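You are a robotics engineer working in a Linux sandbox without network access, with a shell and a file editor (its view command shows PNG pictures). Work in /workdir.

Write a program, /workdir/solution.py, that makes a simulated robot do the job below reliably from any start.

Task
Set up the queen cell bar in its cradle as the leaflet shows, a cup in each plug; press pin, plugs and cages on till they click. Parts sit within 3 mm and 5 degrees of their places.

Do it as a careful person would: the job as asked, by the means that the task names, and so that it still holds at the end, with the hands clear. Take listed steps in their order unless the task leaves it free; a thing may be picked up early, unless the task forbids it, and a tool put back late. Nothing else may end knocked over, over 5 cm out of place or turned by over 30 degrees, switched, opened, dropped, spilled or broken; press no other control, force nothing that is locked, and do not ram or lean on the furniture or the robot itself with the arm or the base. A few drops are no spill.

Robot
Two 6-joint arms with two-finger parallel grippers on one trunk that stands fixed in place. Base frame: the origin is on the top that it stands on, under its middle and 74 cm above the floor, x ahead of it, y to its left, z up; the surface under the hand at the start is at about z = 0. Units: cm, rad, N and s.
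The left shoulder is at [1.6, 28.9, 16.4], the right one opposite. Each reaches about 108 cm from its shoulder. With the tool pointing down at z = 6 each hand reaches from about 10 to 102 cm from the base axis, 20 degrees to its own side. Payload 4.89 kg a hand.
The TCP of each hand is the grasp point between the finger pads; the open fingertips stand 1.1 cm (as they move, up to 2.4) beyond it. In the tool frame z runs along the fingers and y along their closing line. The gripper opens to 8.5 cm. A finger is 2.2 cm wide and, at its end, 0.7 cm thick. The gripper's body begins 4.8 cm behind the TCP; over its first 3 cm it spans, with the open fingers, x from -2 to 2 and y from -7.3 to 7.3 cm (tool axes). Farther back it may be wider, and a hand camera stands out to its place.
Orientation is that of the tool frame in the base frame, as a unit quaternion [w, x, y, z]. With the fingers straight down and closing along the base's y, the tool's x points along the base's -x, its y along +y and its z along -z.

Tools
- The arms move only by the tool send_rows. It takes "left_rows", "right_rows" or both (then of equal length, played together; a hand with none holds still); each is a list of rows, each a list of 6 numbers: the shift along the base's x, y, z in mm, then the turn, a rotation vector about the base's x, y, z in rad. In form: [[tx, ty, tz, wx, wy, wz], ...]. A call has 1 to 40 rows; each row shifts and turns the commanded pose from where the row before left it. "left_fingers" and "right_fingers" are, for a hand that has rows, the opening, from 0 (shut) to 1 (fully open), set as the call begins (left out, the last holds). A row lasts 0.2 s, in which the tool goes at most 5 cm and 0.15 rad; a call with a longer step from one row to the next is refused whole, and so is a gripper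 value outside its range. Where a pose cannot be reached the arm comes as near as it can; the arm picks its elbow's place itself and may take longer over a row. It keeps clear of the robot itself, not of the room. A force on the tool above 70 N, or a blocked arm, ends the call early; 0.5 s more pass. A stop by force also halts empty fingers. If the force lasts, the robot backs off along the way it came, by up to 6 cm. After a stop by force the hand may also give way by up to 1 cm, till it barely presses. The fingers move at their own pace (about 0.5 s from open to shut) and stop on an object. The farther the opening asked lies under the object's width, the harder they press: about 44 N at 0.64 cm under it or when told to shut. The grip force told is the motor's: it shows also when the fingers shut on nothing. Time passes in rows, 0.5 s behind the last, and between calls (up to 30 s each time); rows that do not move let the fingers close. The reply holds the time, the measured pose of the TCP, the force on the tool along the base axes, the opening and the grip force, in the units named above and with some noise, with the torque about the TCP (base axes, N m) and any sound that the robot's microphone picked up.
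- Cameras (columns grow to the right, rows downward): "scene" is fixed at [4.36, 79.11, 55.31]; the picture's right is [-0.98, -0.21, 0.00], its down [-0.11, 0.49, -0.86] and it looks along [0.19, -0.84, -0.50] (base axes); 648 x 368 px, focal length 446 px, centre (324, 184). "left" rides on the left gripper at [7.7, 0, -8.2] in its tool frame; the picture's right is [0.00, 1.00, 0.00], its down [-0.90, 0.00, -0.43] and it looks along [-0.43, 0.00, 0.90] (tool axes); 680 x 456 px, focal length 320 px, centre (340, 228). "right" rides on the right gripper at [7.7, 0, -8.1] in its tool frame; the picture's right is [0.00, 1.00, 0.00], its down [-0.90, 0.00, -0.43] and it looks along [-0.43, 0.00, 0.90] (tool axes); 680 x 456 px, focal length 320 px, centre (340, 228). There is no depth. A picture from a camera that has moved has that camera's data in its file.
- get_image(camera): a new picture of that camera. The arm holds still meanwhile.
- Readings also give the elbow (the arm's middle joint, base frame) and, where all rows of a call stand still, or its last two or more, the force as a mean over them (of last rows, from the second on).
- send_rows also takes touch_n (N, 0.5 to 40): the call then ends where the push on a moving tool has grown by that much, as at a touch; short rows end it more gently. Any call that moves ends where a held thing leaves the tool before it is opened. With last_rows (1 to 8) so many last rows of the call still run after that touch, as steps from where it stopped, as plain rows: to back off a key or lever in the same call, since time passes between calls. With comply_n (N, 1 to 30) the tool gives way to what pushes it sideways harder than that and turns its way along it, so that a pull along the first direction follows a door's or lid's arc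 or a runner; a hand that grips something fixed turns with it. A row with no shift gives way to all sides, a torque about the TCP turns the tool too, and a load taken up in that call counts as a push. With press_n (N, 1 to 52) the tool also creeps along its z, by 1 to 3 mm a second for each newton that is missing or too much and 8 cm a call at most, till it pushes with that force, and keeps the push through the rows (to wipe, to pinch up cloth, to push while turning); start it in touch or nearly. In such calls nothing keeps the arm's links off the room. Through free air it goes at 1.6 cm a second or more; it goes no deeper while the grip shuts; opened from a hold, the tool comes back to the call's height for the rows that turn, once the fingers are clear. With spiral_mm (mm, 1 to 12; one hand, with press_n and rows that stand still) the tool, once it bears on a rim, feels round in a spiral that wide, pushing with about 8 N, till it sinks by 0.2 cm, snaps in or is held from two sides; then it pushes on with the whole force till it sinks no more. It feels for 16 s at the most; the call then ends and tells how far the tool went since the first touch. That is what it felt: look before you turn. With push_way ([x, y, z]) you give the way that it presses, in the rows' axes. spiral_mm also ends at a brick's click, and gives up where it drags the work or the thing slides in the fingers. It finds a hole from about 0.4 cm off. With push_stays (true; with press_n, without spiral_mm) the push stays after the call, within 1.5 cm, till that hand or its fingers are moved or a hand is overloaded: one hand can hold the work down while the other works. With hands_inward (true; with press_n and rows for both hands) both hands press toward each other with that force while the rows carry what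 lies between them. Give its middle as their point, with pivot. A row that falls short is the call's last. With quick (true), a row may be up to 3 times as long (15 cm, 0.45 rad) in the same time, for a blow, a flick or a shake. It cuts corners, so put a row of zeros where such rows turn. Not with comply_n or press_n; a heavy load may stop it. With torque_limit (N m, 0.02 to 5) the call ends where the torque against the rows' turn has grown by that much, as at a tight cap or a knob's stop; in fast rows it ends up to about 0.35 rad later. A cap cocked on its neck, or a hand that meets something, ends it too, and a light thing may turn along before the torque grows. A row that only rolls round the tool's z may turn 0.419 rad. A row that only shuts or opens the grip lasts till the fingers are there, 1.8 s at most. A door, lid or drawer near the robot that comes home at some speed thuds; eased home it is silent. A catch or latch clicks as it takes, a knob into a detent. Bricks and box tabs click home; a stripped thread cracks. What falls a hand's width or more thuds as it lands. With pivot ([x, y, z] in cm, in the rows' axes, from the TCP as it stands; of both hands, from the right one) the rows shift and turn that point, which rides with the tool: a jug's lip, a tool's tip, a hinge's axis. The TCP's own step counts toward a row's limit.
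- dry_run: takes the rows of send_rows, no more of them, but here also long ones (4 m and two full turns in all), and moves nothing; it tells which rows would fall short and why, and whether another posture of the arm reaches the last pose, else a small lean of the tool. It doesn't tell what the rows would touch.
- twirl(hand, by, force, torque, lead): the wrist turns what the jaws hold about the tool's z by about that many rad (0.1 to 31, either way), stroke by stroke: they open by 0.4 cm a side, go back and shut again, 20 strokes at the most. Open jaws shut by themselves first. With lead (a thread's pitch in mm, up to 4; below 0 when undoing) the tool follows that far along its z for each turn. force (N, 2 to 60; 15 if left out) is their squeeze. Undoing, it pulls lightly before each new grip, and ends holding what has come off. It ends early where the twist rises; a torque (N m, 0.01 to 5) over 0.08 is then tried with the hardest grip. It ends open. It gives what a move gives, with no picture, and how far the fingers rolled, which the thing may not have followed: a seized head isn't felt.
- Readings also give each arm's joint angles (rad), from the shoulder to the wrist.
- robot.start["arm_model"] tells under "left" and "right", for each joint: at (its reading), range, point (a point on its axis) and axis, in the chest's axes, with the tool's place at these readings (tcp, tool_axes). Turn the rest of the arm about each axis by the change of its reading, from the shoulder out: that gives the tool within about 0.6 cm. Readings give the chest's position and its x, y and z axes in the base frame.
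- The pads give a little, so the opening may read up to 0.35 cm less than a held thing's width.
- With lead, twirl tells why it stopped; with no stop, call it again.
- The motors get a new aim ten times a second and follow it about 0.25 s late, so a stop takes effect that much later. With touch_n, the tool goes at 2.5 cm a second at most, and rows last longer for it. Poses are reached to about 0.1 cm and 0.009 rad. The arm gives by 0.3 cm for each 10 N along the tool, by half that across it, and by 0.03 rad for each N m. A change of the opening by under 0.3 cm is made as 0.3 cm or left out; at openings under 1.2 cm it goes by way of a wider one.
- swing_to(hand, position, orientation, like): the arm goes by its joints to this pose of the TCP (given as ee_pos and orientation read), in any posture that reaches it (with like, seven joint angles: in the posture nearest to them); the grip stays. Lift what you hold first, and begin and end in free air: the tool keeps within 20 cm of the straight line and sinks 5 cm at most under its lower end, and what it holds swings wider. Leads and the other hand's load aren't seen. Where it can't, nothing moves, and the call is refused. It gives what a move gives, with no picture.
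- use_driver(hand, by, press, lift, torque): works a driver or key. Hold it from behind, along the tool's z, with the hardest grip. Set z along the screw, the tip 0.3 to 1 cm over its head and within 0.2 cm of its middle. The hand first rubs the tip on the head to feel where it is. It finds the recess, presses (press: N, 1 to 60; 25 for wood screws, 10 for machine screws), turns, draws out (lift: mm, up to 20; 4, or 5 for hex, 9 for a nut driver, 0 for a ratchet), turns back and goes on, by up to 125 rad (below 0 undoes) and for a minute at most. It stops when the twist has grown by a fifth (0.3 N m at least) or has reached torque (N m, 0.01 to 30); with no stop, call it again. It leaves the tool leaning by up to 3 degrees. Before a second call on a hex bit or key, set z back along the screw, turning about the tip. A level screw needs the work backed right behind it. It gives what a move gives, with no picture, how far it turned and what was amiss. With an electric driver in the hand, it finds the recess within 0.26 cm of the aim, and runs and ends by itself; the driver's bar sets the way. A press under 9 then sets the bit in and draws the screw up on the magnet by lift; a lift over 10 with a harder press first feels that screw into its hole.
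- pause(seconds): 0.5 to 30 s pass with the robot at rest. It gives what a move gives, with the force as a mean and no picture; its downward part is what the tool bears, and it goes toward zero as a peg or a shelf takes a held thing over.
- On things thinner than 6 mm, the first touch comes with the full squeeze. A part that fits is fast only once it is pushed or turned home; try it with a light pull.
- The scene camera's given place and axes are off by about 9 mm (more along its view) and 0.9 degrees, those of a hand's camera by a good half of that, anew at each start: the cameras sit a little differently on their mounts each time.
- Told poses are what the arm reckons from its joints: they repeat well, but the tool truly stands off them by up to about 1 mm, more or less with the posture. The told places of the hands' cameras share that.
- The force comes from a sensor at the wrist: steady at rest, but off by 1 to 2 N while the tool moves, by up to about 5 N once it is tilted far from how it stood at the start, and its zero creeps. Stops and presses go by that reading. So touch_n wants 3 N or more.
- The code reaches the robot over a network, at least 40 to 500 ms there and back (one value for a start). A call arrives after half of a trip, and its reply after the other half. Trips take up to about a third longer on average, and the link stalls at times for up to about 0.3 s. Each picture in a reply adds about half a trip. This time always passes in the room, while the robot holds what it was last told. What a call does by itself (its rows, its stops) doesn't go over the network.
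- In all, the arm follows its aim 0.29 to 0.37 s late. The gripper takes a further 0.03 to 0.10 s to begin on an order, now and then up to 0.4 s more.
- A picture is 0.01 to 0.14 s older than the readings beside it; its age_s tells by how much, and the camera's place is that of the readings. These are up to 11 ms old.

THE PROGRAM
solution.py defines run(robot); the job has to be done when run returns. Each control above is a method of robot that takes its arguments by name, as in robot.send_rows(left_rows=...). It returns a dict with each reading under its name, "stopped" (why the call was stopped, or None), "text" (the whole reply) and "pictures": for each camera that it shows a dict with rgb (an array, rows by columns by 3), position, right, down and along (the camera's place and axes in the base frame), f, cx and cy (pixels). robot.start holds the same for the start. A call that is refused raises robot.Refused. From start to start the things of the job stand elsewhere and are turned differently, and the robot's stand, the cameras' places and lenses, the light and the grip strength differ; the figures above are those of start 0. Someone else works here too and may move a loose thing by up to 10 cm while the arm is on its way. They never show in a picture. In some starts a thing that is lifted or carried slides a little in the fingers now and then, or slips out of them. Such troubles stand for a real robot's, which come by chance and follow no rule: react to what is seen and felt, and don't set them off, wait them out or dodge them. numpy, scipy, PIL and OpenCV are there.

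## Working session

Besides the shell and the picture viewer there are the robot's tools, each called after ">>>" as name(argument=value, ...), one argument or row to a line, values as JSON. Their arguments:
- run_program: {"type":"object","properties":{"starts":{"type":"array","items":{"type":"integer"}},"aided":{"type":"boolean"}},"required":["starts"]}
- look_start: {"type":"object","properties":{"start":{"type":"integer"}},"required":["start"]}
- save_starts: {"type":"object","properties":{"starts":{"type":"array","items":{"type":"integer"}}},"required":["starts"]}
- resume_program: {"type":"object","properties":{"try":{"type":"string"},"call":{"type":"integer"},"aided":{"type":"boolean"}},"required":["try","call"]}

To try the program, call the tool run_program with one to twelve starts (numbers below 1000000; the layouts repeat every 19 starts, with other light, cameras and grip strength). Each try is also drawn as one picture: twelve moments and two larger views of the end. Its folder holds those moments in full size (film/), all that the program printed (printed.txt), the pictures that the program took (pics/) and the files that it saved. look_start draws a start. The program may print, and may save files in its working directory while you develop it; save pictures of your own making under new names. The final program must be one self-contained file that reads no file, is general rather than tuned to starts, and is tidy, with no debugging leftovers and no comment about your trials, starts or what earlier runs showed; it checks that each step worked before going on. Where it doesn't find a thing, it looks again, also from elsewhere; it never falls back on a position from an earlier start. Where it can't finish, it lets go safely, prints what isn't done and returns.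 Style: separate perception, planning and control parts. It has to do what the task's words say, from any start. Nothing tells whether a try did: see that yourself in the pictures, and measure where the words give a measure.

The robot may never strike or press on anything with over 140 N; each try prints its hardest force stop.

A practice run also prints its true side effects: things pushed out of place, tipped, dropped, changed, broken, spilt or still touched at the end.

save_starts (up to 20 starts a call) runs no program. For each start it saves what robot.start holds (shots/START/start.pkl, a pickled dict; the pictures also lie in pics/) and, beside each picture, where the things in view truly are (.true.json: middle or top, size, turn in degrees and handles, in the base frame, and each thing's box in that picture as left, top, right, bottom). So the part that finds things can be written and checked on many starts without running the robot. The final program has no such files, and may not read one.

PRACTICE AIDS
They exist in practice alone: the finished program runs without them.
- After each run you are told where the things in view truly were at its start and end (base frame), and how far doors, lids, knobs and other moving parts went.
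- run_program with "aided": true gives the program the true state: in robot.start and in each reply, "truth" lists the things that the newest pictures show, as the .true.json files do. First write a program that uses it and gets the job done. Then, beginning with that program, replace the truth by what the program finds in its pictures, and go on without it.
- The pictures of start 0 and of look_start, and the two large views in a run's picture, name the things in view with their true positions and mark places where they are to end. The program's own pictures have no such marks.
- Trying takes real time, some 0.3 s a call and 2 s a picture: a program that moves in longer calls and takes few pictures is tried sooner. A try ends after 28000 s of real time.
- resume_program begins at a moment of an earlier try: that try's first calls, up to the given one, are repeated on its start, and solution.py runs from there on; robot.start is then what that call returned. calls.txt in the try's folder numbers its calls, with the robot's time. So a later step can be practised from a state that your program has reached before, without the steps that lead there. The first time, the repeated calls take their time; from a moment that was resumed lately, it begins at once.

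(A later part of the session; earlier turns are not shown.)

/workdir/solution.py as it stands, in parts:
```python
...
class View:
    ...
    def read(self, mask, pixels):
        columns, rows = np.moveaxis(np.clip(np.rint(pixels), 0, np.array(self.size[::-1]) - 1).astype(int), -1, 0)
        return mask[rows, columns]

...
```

```bash
cd /workdir && cat src/h_job.py; cat rec.py inject.py exp_bar.py exp_parts.py build.py ed.py rv.py
```

```text
# =============================================================================
# The job
# =============================================================================

class Job:
    """Looks over the bench, then fills the seats in the leaflet's order, checking each step."""

    STEPS = (BAR, PIN, PLUG, CUP, CAGE)
    TRIES_PER_SEAT = 12
    SURVEY_HEIGHT = 41.0
    # Views of the cradle for a right hand: yaw, tilt, distance, and the point aimed at along the cradle.
    CALIBRATION = ((0, 0.445, 22, 0), (0, 0, 15, 9), (-1.4, 0, 17, -8), (1.5, 0.9, 19, 8),
                   (2.6, 0.3, 20, -3), (-0.6, 0.6, 14, -10), (1.2, -0.2, 18, 0))

    def __init__(self, robot):
        readings = dict(robot.start)
        self.arms = {name: Arm(robot, name, readings) for name in ("left", "right")}
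        self.arm = self.arms["left"]  # the arm that is out; the other one rests
        self.bench = self.planner = None
        self.held = None  # shape and grip of what the hand carries
        self.last_seen = []  # places near which a thing went missing
        grid = np.array(offsets(x=np.arange(8, 80, 2.0), y=np.arange(-84, 84, 2.0)))[:, :2]
        self.keep_out = np.column_stack([grid, np.where(grid[:, 0] > 50, Bench.TALL_CLUTTER, 5)])

    # ---- moving about

    def other(self, arm):
        return next(other for other in self.arms.values() if other is not arm)

    def clearance(self, arm):
        return Clearance(arm.model, self.other(arm).spheres, self.bench.obstacles() if self.bench else self.keep_out)

    def drive(self, arm, goal):
        load = None
        if self.held and arm is self.arm:
            shape, grip = self.held
            load = grip.load(shape)
        for route in itertools.islice(Router(self.clearance(arm), arm.opening, load).routes(arm.pose, goal), 8):
            if arm.accepts(route):
                return arm.follow(route)
        raise Setback(f"the {arm.name} arm has no free way")

    def park(self, arm):
        if not arm.is_resting:
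            self.drive(arm, arm.rest_pose)

    def travel(self, name, goal, opening=None):
        """Brings one hand to a pose, with the other arm parked."""
        self.park(self.other(self.arms[name]))
        self.arm = self.arms[name]
        if opening is not None and opening < self.arm.opening:
            self.arm.set_fingers(opening)
        self.drive(self.arm, goal)
        if opening is not None:
            self.arm.set_fingers(opening)

    # ---- looking

    def view(self):
        return self.arm.view(self.other(self.arm))

    def look(self):
        view = self.view()
        self.bench.take_in(view)
        return view

    def views_from(self, name, poses):
        """Pictures from those of the poses that the hand can safely take."""
        views = []
        for pose in poses:
            self.park(self.other(self.arms[name]))
            room, body = self.clearance(self.arms[name]).along([pose], FULL_OPENING)
            if room > 0.5 and body > 0:
                with contextlib.suppress(Setback):
                    self.travel(name, pose, FULL_OPENING)
                    views.append(self.view())
        return views

    def look_at(self, point, distance, tilts, yaws=np.arange(12) * np.pi / 6):
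        """A picture of a place by whichever hand gets there well; None if neither does."""
        options = self.planner.viewpoints(point, distance, [(yaw, tilt) for tilt in tilts for yaw in yaws], FULL_OPENING)
        for _, name, pose in sorted(options, key=lambda row: -row[0] - 0.4 * (row[1] == self.arm.name))[:4]:
            with contextlib.suppress(Setback):
                self.travel(name, pose, FULL_OPENING)
                return self.look()
        return None

    def overview(self, shift):
        views = []
        for name, stations in (("left", (32, 4)), ("right", (-42, -15))):
            poses = [Pose((x, y + shift, self.SURVEY_HEIGHT) - tool_axes(0, tilt) @ CAMERA_MOUNT.p, tool_axes(0, tilt))
                     for y in stations for x, tilt in ((28, 0.445), (38, 0))]
            views += self.views_from(name, poses)
        return views

    def calibrate_hand(self, name, cradle):
        side, views = self.arms[name].model.mirror[1], []
        for swing in (0, 0.5, -0.5):
            views += self.views_from(name, [
                viewpoint(cradle.apply(np.array([side * along, 0, 2])), distance, side * yaw + swing, tilt)
                for yaw, tilt, distance, along in self.CALIBRATION])
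            if len(views) >= 5:
                pose, support = calibrate(views, cradle)
                if support > 0.5:
                    return pose, views
        raise Setback(f"the {name} camera could not be matched to the cradle")

    def survey(self):
        """Finds the cradle, calibrates both cameras on it, and maps the bench."""
        for arm in self.arms.values():
            arm.move(arm.pose.shifted(max(0, 36 - arm.pose.p[2]) * UP), 4.0)
        wide, cradle = [], None
        for shift in (0, 9, -9):
            wide += self.overview(shift)
            if wide and (cradle := find_cradle(wide)):
                break
        else:
            raise Setback("the cradle was not found")
        if leaflet := find_leaflet(wide):
            self.keep_out[:, 2] = 5
            self.keep_out = np.vstack([self.keep_out, leaflet.cloud, leaflet.cloud - (2, 0, 0)])
        poses, close = zip(*(self.calibrate_hand(name, cradle) for name in ("right", "left")))
        cradle = level_pose(*(poses[0].p + poses[1].p) / 2, poses[0].yaw + wrap(poses[1].yaw - poses[0].yaw) / 2)
        for pose, views in zip(poses, close):
            views[0].camera.lift = views[0].camera.lift + cradle.p - pose.p
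        self.bench = Bench(cradle, find_leaflet(wide))
        self.planner = Planner({name: arm.model for name, arm in self.arms.items()},
                               {name: arm.model.spheres(arm.rest_pose, FULL_OPENING) for name, arm in self.arms.items()},
                               self.bench)
        if bar := find_bar(wide):
            self.bench.note(bar)
        for view in wide + close[0] + close[1]:
            self.bench.take_in(view)

    def search(self, shape):
        """Looks for a part, first where one went missing, then all over the bench."""
        spots = [(point, 24, (tilt, 0.445)) for point in self.last_seen[::-1] for tilt in (0.445, 0.9, 0.0)]
        grid = [np.array([x, y, 0.0]) for x, ys in ((20, range(-66, 67, 26)), (46, range(66, -67, -26))) for y in ys]
        spots += [(point, distance, (tilt, 0.445)) for distance, tilt in ((30, 0.445), (22, 0.0), (22, 0.9)) for point in grid]
        self.last_seen, views = [], []
        for point, distance, tilts in spots:
            if view := self.look_at(point * (1, 1, 0), distance + 8 * (shape is BAR), tilts):
                views.append(view)
                if shape is BAR and (bar := find_bar(views[-3:])):
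                    self.bench.note(bar)
            if self.bench.loose_ones(shape):
                return
        raise Unfinished(f"no loose {shape.name} can be found")

    # ---- handling

    def confirm(self, old):
        """Looks at a thing from the stand-off and returns it as it lies now."""
        view = self.look()
        near = [thing for thing in self.bench.loose_ones(old.shape) if thing.overlaps(old)]
        if not near or (sighting := locate_resting(view, near[0], view.blocked)).support < (0.4 if near[0].is_usual else 0.55):
            self.bench.loose = [thing for thing in self.bench.loose if thing not in near]
            self.last_seen.append(old.middle)
            raise Setback("it is not where it was seen")
        near[0].pose, near[0].detail = sighting.thing.pose, sighting.thing.detail
        return near[0]

    def take(self, transfer):
        shape, grip, planned = transfer.thing.shape, transfer.grip, transfer.thing.pose
        grasp = transfer.pick.pose @ grip.tool
        with self.shunning(grasp):
            self.travel(transfer.arm, stand_off(grasp, Planner.STAND_OFF), transfer.pick.opening)
        thing = self.confirm(transfer.thing)
        pose = thing.pose @ planned.inverse() @ transfer.pick.pose
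        stop = self.planner.best_stop(self.planner.clearance_at(transfer.arm, thing), shape, [pose], grip)
        if not pose.is_near(transfer.pick.pose, 1.5, 0.25) or not stop or stop.merit < transfer.pick.merit - 1:
            raise Setback("it lies otherwise than planned for")
        grasp = pose @ grip.tool
        self.arm.set_fingers(stop.opening)
        self.arm.move(stand_off(grasp, 4.0))
        try:
            with self.shunning(grasp):
                self.arm.close_on(grasp, grip.width, shape.squeeze)
        except Setback:
            self.arm.back_off(stop.opening)
            self.look()
            raise
        self.bench.loose.remove(thing)
        self.held = shape, Grip(pose.inverse() @ self.arm.pose, grip.width)

    @contextlib.contextmanager
    def shunning(self, tool):
        """If the step fails, later plans keep away from this tool pose."""
        try:
            yield
        except Setback:
            self.planner.shunned.append(tool)
            raise

    def check_grip(self, tolerance):
        """Sees how the thing sits in the fingers now; a slide within the tolerance is left to the touch."""
        shape, grip = self.held
        if not self.arm.holds(grip.width, shape.squeeze):
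            raise Setback("it left the fingers")
        sighting = locate_held(self.view(), Thing(shape, self.arm.pose @ grip.tool.inverse()))
        if sighting.support > 0.35 and np.linalg.norm(sighting.offset * (1, 0, 0.7, 0, 2, 0)) > tolerance:
            grip = Grip(sighting.thing.pose.inverse() @ self.arm.pose, grip.width)
            self.held = shape, grip
        return grip

    def hover_over(self, stop, height, clearance, tolerance=0.35):
        """Carries the held thing over a stop and sets it straight there; returns the stop as it is now to be."""
        shape, grip = self.held
        for _ in range(3):
            tool = stop.pose @ grip.tool
            with self.shunning(tool):
                self.travel(self.arm.name, tool.shifted(height * UP))
            grip = self.check_grip(tolerance)
            stop = (self.planner.best_stop(clearance, shape, [stop.pose], grip)
                    or self.planner.best_stop(clearance, shape, Planner.spun(shape, stop.pose), grip))
            if not stop:
                break
            hover = (stop.pose @ grip.tool).shifted(height * UP)
            if self.arm.pose.is_near(hover, 0.8, 0.12):
                self.arm.move(hover)
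                return stop
        raise Setback("it cannot be put there as it is held")

    def set_down(self, stop):
        stop = self.hover_over(stop, Planner.LIFT, self.planner.clearance(self.arm.name))
        shape, grip = self.held
        self.arm.move((stop.pose @ grip.tool).shifted(0.8 * UP), 1.0)
        self.arm.move((stop.pose @ grip.tool).shifted(-0.4 * UP), 0.15, touch_n=3)
        self.arm.back_off(stop.opening)
        self.held = None
        self.bench.loose.append(Thing(shape, stop.pose))
        self.look()

    def insert(self, stop, seat):
        """Puts the held thing into its seat and lets go; returns whether it clicked."""
        shape = self.held[0]
        clearance = self.planner.clearance(self.arm.name, seat=Thing(shape, seat))
        for tolerance in (0.35, 0.12, 0.12):
            stop = self.hover_over(stop, shape.hover, clearance, tolerance)
            home = (stop.pose @ self.held[1].tool).shifted(-shape.short * UP)
            is_in = self.arm.press_home(home, shape)
            if not self.arm.holds(self.held[1].width, shape.squeeze):
                raise Setback("it left the fingers")
            if is_in:
                self.arm.back_off(stop.opening)
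                self.held = None
                return self.arm.clicked
            self.arm.move(self.arm.pose.shifted((home.p[2] + shape.hover - self.arm.pose.p[2]) * UP), 1.0)
        self.planner.shunned.append(home)
        raise Setback("it did not find its seat")

    def press_on(self, shape, seat):
        """Presses a part that stands in its seat the rest of the way; returns whether it is home."""
        for name, home in self.planner.pressing_poses(Thing(shape, seat), self.arm.name):
            with contextlib.suppress(Setback):
                self.travel(name, home.shifted(Planner.STAND_OFF * UP), 0.0)
                height = self.arm.press_on(home, (25, 34, 42) if shape.clicks else (shape.press,))
                return self.arm.clicked or height < 0.12
        return False

    def inspect(self, shape, seat):
        """Sees a thing in its seat, with a second and third look if the first leaves doubt."""
        sightings = []
        for tilts in ([] if shape is BAR else [None]) + [(1.05, 0.9, -0.1), (-0.15, 0.0, 0.445)]:
            across = self.bench.cradle.yaw + np.array([-1.57, -1.2, -1.95, 1.2, 1.57, 1.95])
            view = self.look_at(seat.p + UP, 22 if shape is BAR else 17, tilts, across) if tilts else self.view()
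            if view:
                sightings.append(locate_seated(view, Thing(shape, seat), view.blocked))
                if sightings[-1].support > 0.45 and (sightings[-1].is_home or shape.clicks):
                    return sightings[-1]
        return max((sighting for sighting in sightings if sighting.support > 0.4), key=lambda s: s.support, default=None)

    def fill(self, shape, seat):
        """One try at a seat, or one move that prepares it."""
        if not self.bench.loose_ones(shape):
            self.search(shape)
        transfer = self.planner.next_transfer(shape, seat, self.arm.name)
        if not transfer:
            self.last_seen += [thing.middle for thing in self.bench.loose_ones(shape)]
            self.bench.loose = [thing for thing in self.bench.loose if thing.shape is not shape]
            raise Setback("no hand has room to take it")
        self.take(transfer)
        if not self.arm.move(self.arm.pose.shifted(Planner.LIFT * UP)):
            raise Setback("lifting it was cut short")
        if not transfer.to_seat:
            return self.set_down(transfer.place)
        clicked = self.insert(transfer.place, seat)
        sighting = self.inspect(shape, seat)
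        if not sighting:
            self.last_seen.append(seat.p)
            raise Setback("it is not seen in its seat")
        is_home = clicked if shape.clicks else sighting.is_home
        if not is_home and (shape is BAR or not self.press_on(shape, seat)):
            self.bench.loose.append(sighting.thing)
            raise Setback("it is not home yet")
        self.bench.seated.append(Thing(shape, seat))

    def free_hand(self):
        """After a setback: sets down what the hand still holds, or notes where it was lost."""
        if not self.held:
            return
        shape, grip = self.held
        if self.arm.holds(grip.width, shape.squeeze) and (stop := self.planner.way_to_table(self.arm.name, shape, grip)):
            with contextlib.suppress(Setback):
                return self.set_down(stop)
        self.held = None
        self.last_seen.append(self.arm.pose.p)
        if self.arm.opening > grip.width - min(0.45, 0.6 * shape.squeeze):
            self.arm.move(self.arm.pose.shifted((1.0 - self.arm.pose.p[2]) * UP), 0.5, touch_n=4)
            self.arm.back_off(self.arm.opening + 1.0)
        elif self.arm.pose.p[2] < 14:
            self.arm.move(self.arm.pose.shifted(3 * UP))

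    def assemble(self):
        for shape in self.STEPS:
            for seat in self.bench.open_seats(shape):
                self.planner.shunned.clear()
                for _ in range(self.TRIES_PER_SEAT):
                    try:
                        self.fill(shape, seat)
                    except Setback as setback:
                        print(f"The {shape.name}: {setback}.")
                        self.free_hand()
                    if self.bench.is_taken(shape, seat):
                        break
                else:
                    raise Unfinished(f"a {shape.name} could not be seated")

    def clear_hands(self):
        for arm in (self.arm, self.other(self.arm)):
            try:
                self.park(arm)
            except Setback:
                arm.move(arm.pose.shifted(8 * UP), 0.5, touch_n=6)

    def left_undone(self):
        counts = {shape: len(self.bench.open_seats(shape)) if self.bench else len(Bench.places(shape))
                  for shape in self.STEPS}
        return [f"{count} x {shape.name}" for shape, count in counts.items() if count]


def run(robot):
    job = Job(robot)
    try:
        job.survey()
        job.assemble()
    except (Setback, Unfinished) as reason:
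        print(f"Stopping: {reason}.")
    job.clear_hands()
    undone = job.left_undone()
    print("Not seated: " + ", ".join(undone) + "." if undone else "The cell bar is set up.")
# development recorder (never part of the final program)
import pickle,time,sys
np.set_printoptions(suppress=True,linewidth=200,precision=2)
_run=run
def _pk(t): return (getattr(t.shape,'name','leaflet'),t.pose.p,t.pose.R,t.detail)
def run(robot):
    LOG=open('log.txt','w'); REC=open('rec.pkl','wb'); S=dict(n=0,truth=None,job=None,t=0)
    def log(*a): print(*a,file=LOG,flush=True)
    def rec(**k): pickle.dump(k,REC); REC.flush()
    class Proxy:
        Refused=robot.Refused; start=robot.start
        def send_rows(s,**k):
            r=robot.send_rows(**k); h='left' if 'left_rows' in k else 'right'; S['t']=r['time_s']
            o={a:b for a,b in k.items() if 'rows' not in a}
            if o or r['stopped'] or r.get('heard') or 'leant' in r['text']:
                ex={a:b for a,b in r.items() if 'went' in a or a=='heard' or 'leant' in a or 'reach' in a}
                log('    send',r['time_s'],h,o,'->',r[h+'_ee_pos'],'F',r[h+'_ft_force'],'w',r[h+'_opening'],r[h+'_grasp_force'],ex,(r['stopped'] or '')[:110].replace('the force on the tool changed by as much as was asked; the commanded pose now lies on','TOUCH'))
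            return r
        def dry_run(s,**k):
            r=robot.dry_run(**k)
            if 'fall short' in r['text']: log('    DRY refused',r['text'][:300])
            return r
        def get_image(s,**k):
            r=robot.get_image(**k); S['n']+=1; S['truth']=r.get('truth'); S['pic']={a:b for a,b in r['pictures'][k['camera']].items() if a!='rgb'}; return r
    G=globals(); NM={'bar':'cell bar','cup':'cell cup','plug':'cup plug','cage':'queen cage','pin':'year pin'}
    def true(t):
        T=[x for x in S['truth'] or [] if x['name']==NM[t.shape.name]]
        if not T: return ''
        x=min(T,key=lambda x:np.linalg.norm(x['centre']-t.middle)); return f"err {t.middle-x['centre']} true {x['centre']} yaw {x['yaw']} tilt {x['tilt']}"
    def wrapf(obj,name,after=None,before=None):
        d=G if obj is None else None; f=G[name] if obj is None else getattr(obj,name)
        def g(*a,**k):
            if before: before(*a,**k)
            t=time.process_time(); r=f(*a,**k)
            if after: after(r,time.process_time()-t,*a,**k)
            return r
        if obj is None: G[name]=g
        else: setattr(obj,name,g)
    def a_view(v,dt,arm,o):
        v.n=S['n']; rec(kind='view',n=v.n,hand=arm.name,pic=S['pic'],tool=(v.tool.p,v.tool.R),opening=v.opening,spheres=v.robot_spheres,truth=S['truth'],t=S['t'],
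            cam=(v.camera.correction.p,v.camera.correction.R,v.camera.lift,v.camera.table_tone))
    wrapf(Arm,'view',a_view)
    for nm in ('locate_resting','locate_held','locate_seated'):
        def a_loc(s,dt,v,t,*a,nm=nm):
            if sys._getframe(2).f_code.co_name in ('likeliest','<listcomp>'): return
            log(f'  {nm} #{v.n} {t.shape.name} off {s.offset} sup {s.support:.2f} shown {s.shown:.2f} {dt:.1f}s',true(s.thing),'GUESS '+true(t).split('true')[0] if nm=='locate_held' else ''); rec(kind=nm,n=v.n,thing=_pk(t),found=_pk(s.thing),support=s.support,offset=s.offset)
        wrapf(None,nm,a_loc)
    def a_in(r,dt,b,v,*a): rec(kind='bench',n=v.n,fixed=[_pk(t) for t in b.fixed],loose=[_pk(t) for t in b.loose],seated=[_pk(t) for t in b.seated],bare=np.packbits(b.bare),covered=np.packbits(b.covered))
    wrapf(Bench,'take_in',a_in)
    def ang(p): return np.degrees(tool_angles(p.R)).round()[:2]
    def a_plan(w,dt,P,shape,seat,arm):
        log(f'PLAN t={S["t"]} {shape.name} seat {seat.p} loose {len(P.bench.loose_ones(shape))}/{len(P.bench.loose)} {dt:.1f}s',w and f'{w.arm} {"seat" if w.to_seat else "RELOC"} at {w.thing.middle} st {w.thing.stance} m={w.merit:.2f} g={w.grip.merit:.2f} w={w.grip.width} pick {ang(w.pick.pose@w.grip.tool)} {w.pick.merit:.2f} o={w.pick.opening:.1f} place {ang(w.place.pose@w.grip.tool)} {w.place.merit:.2f} o={w.place.opening:.1f}')
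    wrapf(Planner,'next_transfer',a_plan)
    wrapf(None,'calibrate',lambda r,dt,V,c:log('calibrate',len(V),r[0].p,round(np.degrees(r[0].yaw),2),round(r[1],2),'corr',V[0].camera.correction.p,'lift',V[0].camera.lift))
    wrapf(Arm,'press_home',lambda r,dt,a,home,*x:log(f'  press_home {x[0].name} ok={r} h={a.pose.p[2]-home.p[2]:.2f} clicked={a.clicked} lateral {(a.pose.p-home.p)[:2]}'))
    wrapf(Arm,'press_on',lambda r,dt,a,home,*x:log(f'  press_on h={r:.2f} clicked={a.clicked}'))
    wrapf(Job,'search',before=lambda j,s:log('SEARCH',s.name,j.last_seen))
    wrapf(Job,'survey',lambda r,dt,j:log('survey done',S['t'],sorted(t.shape.name for t in j.bench.loose)))
    init=Setback.__init__
    def sb(s,m): init(s,m); log('SETBACK',S['t'],'#%d'%S['n'],m)
    Setback.__init__=sb
    _run(Proxy()); log('END',S['t'],S['n'],'cpu',round(time.process_time()))
# practice only: lets things fall on purpose
RNG=np.random.default_rng()
FAULT=dict(chance=lambda job,shape:0.0,span=(0.3,1.0),job=None)
_drive=Job.drive; _follow=Arm.follow
def _drive2(job,arm,goal):
    FAULT['now']=bool(job.held) and arm is job.arm and np.linalg.norm(goal.p-arm.pose.p)>6 and RNG.random()<FAULT['chance'](job,job.held[0]); FAULT['job']=job
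    return _drive(job,arm,goal)
def _follow2(arm,route):
    if not FAULT.get('now'): return _follow(arm,route)
    FAULT['now']=False; shape,grip=FAULT['job'].held
    steps=np.vstack([route[0],*[divided(a,b,4.0,0.13)[1:] for a,b in zip(route,route[1:])]]); rows=list(Arm.rows_through(steps))
    k=max(1,int(round(len(rows)*RNG.uniform(*FAULT['span']))))
    for f in range(0,k,40): arm.send(rows[f:min(k,f+40)])
    print('INJECT drop',shape.name,(arm.pose@grip.tool.inverse()).apply(shape.middle).round(1))
    arm.send(rows[k:k+2]+[Arm.STILL]*3,grip.width+1.5); arm.send([Arm.STILL]*4,grip.width-shape.squeeze)
    raise Setback('the arm was held up on its way')
Job.drive=_drive2; Arm.follow=_follow2
def run(robot):
    job=Job(robot); job.survey(); FAULT.update(chance=lambda j,s:1.0,span=(0.55,1.0))
    try: job.fill(BAR,job.bench.open_seats(BAR)[0])
    except Setback: job.free_hand()
    c=job.bench.cradle
    for d,tilts,yaws in ((32,(0.445,),None),(28,(0.95,0.9),(1.57,1.3,1.8)),(28,(0.95,0.9,0),(-1.57,-1.3,-1.8)),(26,(-0.1,0.9),(0,0.3,-0.3)),(26,(-0.1,0.9),(3.14,2.8,3.4))):
        job.look_at(c.p,d,tilts,*([c.yaw+np.array(yaws)] if yaws else []))
def run(robot):
    job=Job(robot); job.survey(); b=job.bench; c=b.cradle
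    first=[BAR] if robot.start['left_ee_pos'][0]*100%2<1 else [BAR,PIN,PLUG]
    job.STEPS=first; job.assemble()
    FAULT.update(chance=lambda j,s:1.0,span=(0.8,1.0))
    for shape in [s for s in Job.STEPS if s not in first]:
        for seat in b.open_seats(shape):
            ways=[w for t in b.loose_ones(shape) for w in job.planner.transfers(t,[seat],True)]
            if not ways: continue
            w=max(ways,key=lambda w:w.merit)
            try:
                job.take(w); job.arm.move(job.arm.pose.shifted(3*UP)); job.hover_over(w.place,shape.hover,job.planner.clearance(job.arm.name,seat=Thing(shape,seat)))
            except Setback: pass
            if job.held and job.arm.holds(job.held[1].width,shape.squeeze): job.free_hand(); continue
            job.free_hand()
            for d,tilts,yaws in ((24,(0.445,),None),(22,(0.95,0.9,-0.1),(1.57,1.3,1.8)),(22,(0.95,0.9,-0.1),(-1.57,-1.3,-1.8))):
                job.look_at(seat.p*(1,1,0),d,tilts,*([c.yaw+np.array(yaws)] if yaws else []))
import sys,glob
tail=sys.argv[1:] 
src=''.join(open(f).read() for f in sorted(glob.glob('/workdir/src/*.py')))
open('/workdir/core.py','w').write(src)
open('/workdir/solution.py','w').write(src+''.join('\n\n'+open(t).read() for t in tail))
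def sub(p,*pairs):
    p='/workdir/'+p; s=open(p).read()
    for a,b in pairs:
        if isinstance(a,tuple):
            assert s.count(a[0])==1,(p,a[0],s.count(a[0])); i=s.index(a[0]); j=s.index(a[1],i+1) if a[1] else len(s); s=s[:i]+b+s[j:]
        else:
            assert s.count(a)==1,(p,a,s.count(a)); s=s.replace(a,b)
    open(p,'w').write(s)
from devlib import *
SH={s.name:s for s in (BAR,PIN,PLUG,CUP,CAGE,CRADLE)}; SH['leaflet']=LEAFLET
def th(t): return Thing(SH[t[0]],Pose(t[1],t[2]),t[3])
class Run:
    def __init__(s,d):
        s.d=d='/workdir/runs/'+d; s.R=[]
        f=open(d+'/rec.pkl','rb')
        while True:
            try: s.R.append(pickle.load(f))
            except Exception: break
        s.files=[x for x in sorted(glob.glob(d+'/pics/*.png'),key=lambda x:int(os.path.basename(x).split('_')[0])) if not os.path.basename(x).startswith('000')]
        s.V={r['n']:r for r in s.R if r['kind']=='view'}
    def view(s,n):
        r=s.V[n]; last=[x for x in s.V.values() if x['hand']==r['hand']][-1]['cam']
        c=Camera(); c.correction=Pose(last[0],last[1]); c.lift=last[2]; c.table_tone=last[3]
        rgb=cv2.imread(s.files[n-1])[:,:,::-1].copy()
        v=View(dict(r['pic'],rgb=rgb),c,Pose(*r['tool']),r['opening'],r['spheres']); v.rgb=rgb; v.truth=r['truth']; v.n=n; return v
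    def kind(s,k): return [r for r in s.R if r['kind']==k]
    def bench(s,n):
        r=[r for r in s.kind('bench') if r['n']<=n][-1]; F=[th(t) for t in r['fixed']]
        b=Bench(F[0].pose,F[1] if len(F)>1 else None); b.loose=[th(t) for t in r['loose']]; b.seated=[th(t) for t in r['seated']]
        sh=b.bare.shape; b.bare,b.covered=(np.unpackbits(r[k])[:sh[0]*sh[1]].reshape(sh)>0 for k in('bare','covered')); return b
def planner(b): return Planner(KIN,{h:k.spheres(k.pose_at(1,-.3,1.1),8.5) for h,k in KIN.items()},b)
def label(im,t): cv2.putText(im,t,(3,14),0,.5,(0,255,255),1); return im
def auto(v,things,size=360):
    w=max(30,min(220,.75*v.scale_at(things[0].middle)*max(2.5,getattr(things[0].shape,'length',29)))); return zoom(v,things,w=w,s=size/2/w)
if __name__=='__main__':
    R=Run(sys.argv[1]); ims=[]
    for n in map(int,sys.argv[2:]):
        v=R.view(abs(n)); L=[r for r in R.R if r['kind'].startswith('locate') and r['n']==n]
        if L: ims+=[label(auto(v,[th(L[0]['thing'])],456),f'#{n} guess'),label(auto(v,[th(L[0]['found'])],456),f"fit {L[0]['support']:.2f}")]
        else: ims.append(label(bgr(v),f'#{abs(n)}'))
    mont(ims,'v/m.jpg',min(len(ims),4 if ims[0].shape[1]<500 else 3))
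```

```bash
cd /workdir && python build.py rec.py && python -c "import ast;ast.parse(open('solution.py').read())" && cat lg.sh seg.sh sm.py t17.py devlib.py
```

```text
#!/bin/bash
# lg.sh run from to [width]
sed -n "$2,$3p" runs/$1/log.txt | sed -E 's/stopped in row [0-9]+ \([a-z]+ hand\): //; s/the force on the tool changed by as much as was asked.*/TOUCH/; s/.push_way.: .0, 0, -1.//; s/it sank and bears.*/SANK/; s/.the [a-z]+ tool went since the first touch.:/went/; s/    send//; s/(right|left) //; s/[{}'"'"']//g; s/([0-9]\.[0-9]{2})[0-9]+/\1/g' | cut -c1-${4:-220}
#!/bin/bash
# seg.sh run startpattern endpattern
for d in runs/$1*; do echo == $d; awk "/$2/{f=1} f{print} /$3/{f=0}" $d/log.txt | sed -E 's/stopped in row [0-9]+ \([a-z]+ hand\): //; s/the force on the tool changed by as much as was asked.*/TOUCH/; s/.push_way.: .0, 0, -1.//; s/it sank and bears.*/SANK/; s/.the [a-z]+ tool went since the first touch.:/went/; s/    send//; s/(right|left) //; s/[{}'"'"']//g' | cut -c1-${4:-200}; done
# summary of runs: in-hand errors of the guess, presses, setbacks
import sys,glob,re,numpy as np
for d in sorted(glob.glob(f'/workdir/runs/{sys.argv[1]}*')):
    print('==',d[14:])
    for l in open(d+'/log.txt'):
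        l=l.rstrip()
        if 'locate_held' in l:
            f=lambda k:np.array(re.search(k+r' \[([^\]]*)\]',l).group(1).split(),float) if re.search(k+r' \[',l) else np.zeros(3)
            g,o=f('GUESS err'),f('off'); m=re.search(r'tilt (\d+)',l); tilt=int(m.group(1)) if m else -1
            if np.linalg.norm(g)>.25 or np.linalg.norm(o*(1,0,.7,0,2,0))>.22 or tilt>2 and tilt<85: print(l[2:200])
        elif 'press_on' in l and ('False' in l or 'pin' not in last): print(l)
        elif 'press_home' in l:
            last=l
            h=float(re.search(r'h=(\S+)',l).group(1))
            if abs(h)>.25 and 'pin' not in l and 'cage' not in l or h>.55: print(l)
        elif re.search('SETBACK|DRY',l) and 'no hand has room' not in l: print(l[:200])
        elif 'survey done' in l and l.count("'")!=28: print(l)
        elif 'calibrate' in l and float(l.split('corr')[0].split()[-1])<.72: print(l)
from rv import *
for s in (0,4,5,7,11,14):
    R=Run(f'023_start{s}'); seen=set(); out=[]
    for n,v in R.V.items():
        for x in v['truth'] or []:
            if x['name'] in NAMES:
                k=(x['name'],tuple(x['centre']),x['tilt'])
                usual={'cell bar':(0.9,3.5),'cell cup':(0.9,6.2),'cup plug':(1.1,4.8),'queen cage':(1.5,7.2),'year pin':(0.8,3.8)}[x['name']]
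                ok=x['centre'][2] in usual and (x['tilt'] in (0,1) or x['name'] in('queen cage','year pin') and 88<x['tilt']<93)
                held=np.linalg.norm(np.array(x['centre'])-v['tool'][0])<4.5
                if k not in seen and not ok and not held: out.append(f"#{n} {x['name'].split()[1]} {x['centre']} t{x['tilt']}")
                seen.add(k)
    print(s,'; '.join(out))
import pickle,glob,sys,time,json,os
sys.path.insert(0,'/workdir')
from core import *
from mont import mont
np.set_printoptions(suppress=True,linewidth=170,precision=3)
ST=pickle.load(open('/workdir/shots/0/start.pkl','rb'))
KIN={h:Kinematics(ST['arm_model'][h],ST['chest position']) for h in('left','right')}
def tool(rd,h):
    w,x,y,z=rd[h+'_orientation']; return Pose(np.array(rd[h+'_ee_pos'],float),Rotation.from_quat([x,y,z,w]).as_matrix())
def mkview(s,cams):
    h=s['hand']; o='left' if h=='right' else 'right'; rd=s['read']; t=tool(rd,h)
    sph=np.vstack([np.concatenate(list(KIN[h].solve(*stacked([t]))[2].values()),1)[0],KIN[o].spheres(tool(rd,o),rd[o+'_opening'])])
    v=View(s['pic'],cams[h],t,min(8.5,max(0,rd[h+'_opening'])),sph); v.rgb=s['pic']['rgb']; v.tag=s.get('tag'); v.hand=h; v.truth=s.get('truth'); return v
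def load(d):
    cams={h:Camera() for h in KIN}
    return [mkview(s,cams) for s in pickle.load(open(d+'/shots.pkl','rb'))],cams
def bgr(v): return v.rgb[:,:,::-1].copy()
def outline(im,m,col):
    cv2.drawContours(im,cv2.findContours(m.astype(np.uint8),cv2.RETR_LIST,cv2.CHAIN_APPROX_NONE)[0],-1,col,1); return im
def classes(v):
    im=np.zeros(v.size+(3,),np.uint8)
    for k,c in dict(table=(90,110,60),blue=(255,0,0),orange=(0,140,255),brown=(20,40,130),cream=(200,240,255),dark=(0,0,0)).items(): im[v.colours[k]]=c
    return outline(im,v.blocked,(255,0,255))
def zoom(v,things,c=None,w=50,s=3,cols=((0,255,255),(255,0,255),(0,255,0))):
    if c is None: c=v.project(things[0].middle)
    x0,y0=int(c[0]-w),int(c[1]-w)
    im=cv2.warpAffine(bgr(v),np.float32([[s,0,(.5-x0)*s-.5],[0,s,(.5-y0)*s-.5]]),(int(2*w*s),int(2*w*s)),flags=cv2.INTER_CUBIC)
    for t,col in zip(things,list(cols)*9):
        P,_=t.shape.edges(t.pose.inverse().apply(v.pose.p))
        for p in v.project(t.pose.apply(P)): cv2.circle(im,(int((p[0]-x0+.5)*s),int((p[1]-y0+.5)*s)),1,col,-1)
    return im
_=0
NAMES={'cell bar':BAR,'cell cup':CUP,'cup plug':PLUG,'queen cage':CAGE,'year pin':PIN}
def setup(d):
    V,cams=load(d); S=[v for v in V if v.tag=='survey']; c=find_cradle(S); ps=[]
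    for h in cams: ps.append(calibrate([v for v in V if v.tag=='cal' and v.hand==h],c)[0])
    c=level_pose(*(ps[0].p+ps[1].p)/2,(ps[0].yaw+ps[1].yaw)/2)
    return V,S,cams,c
```

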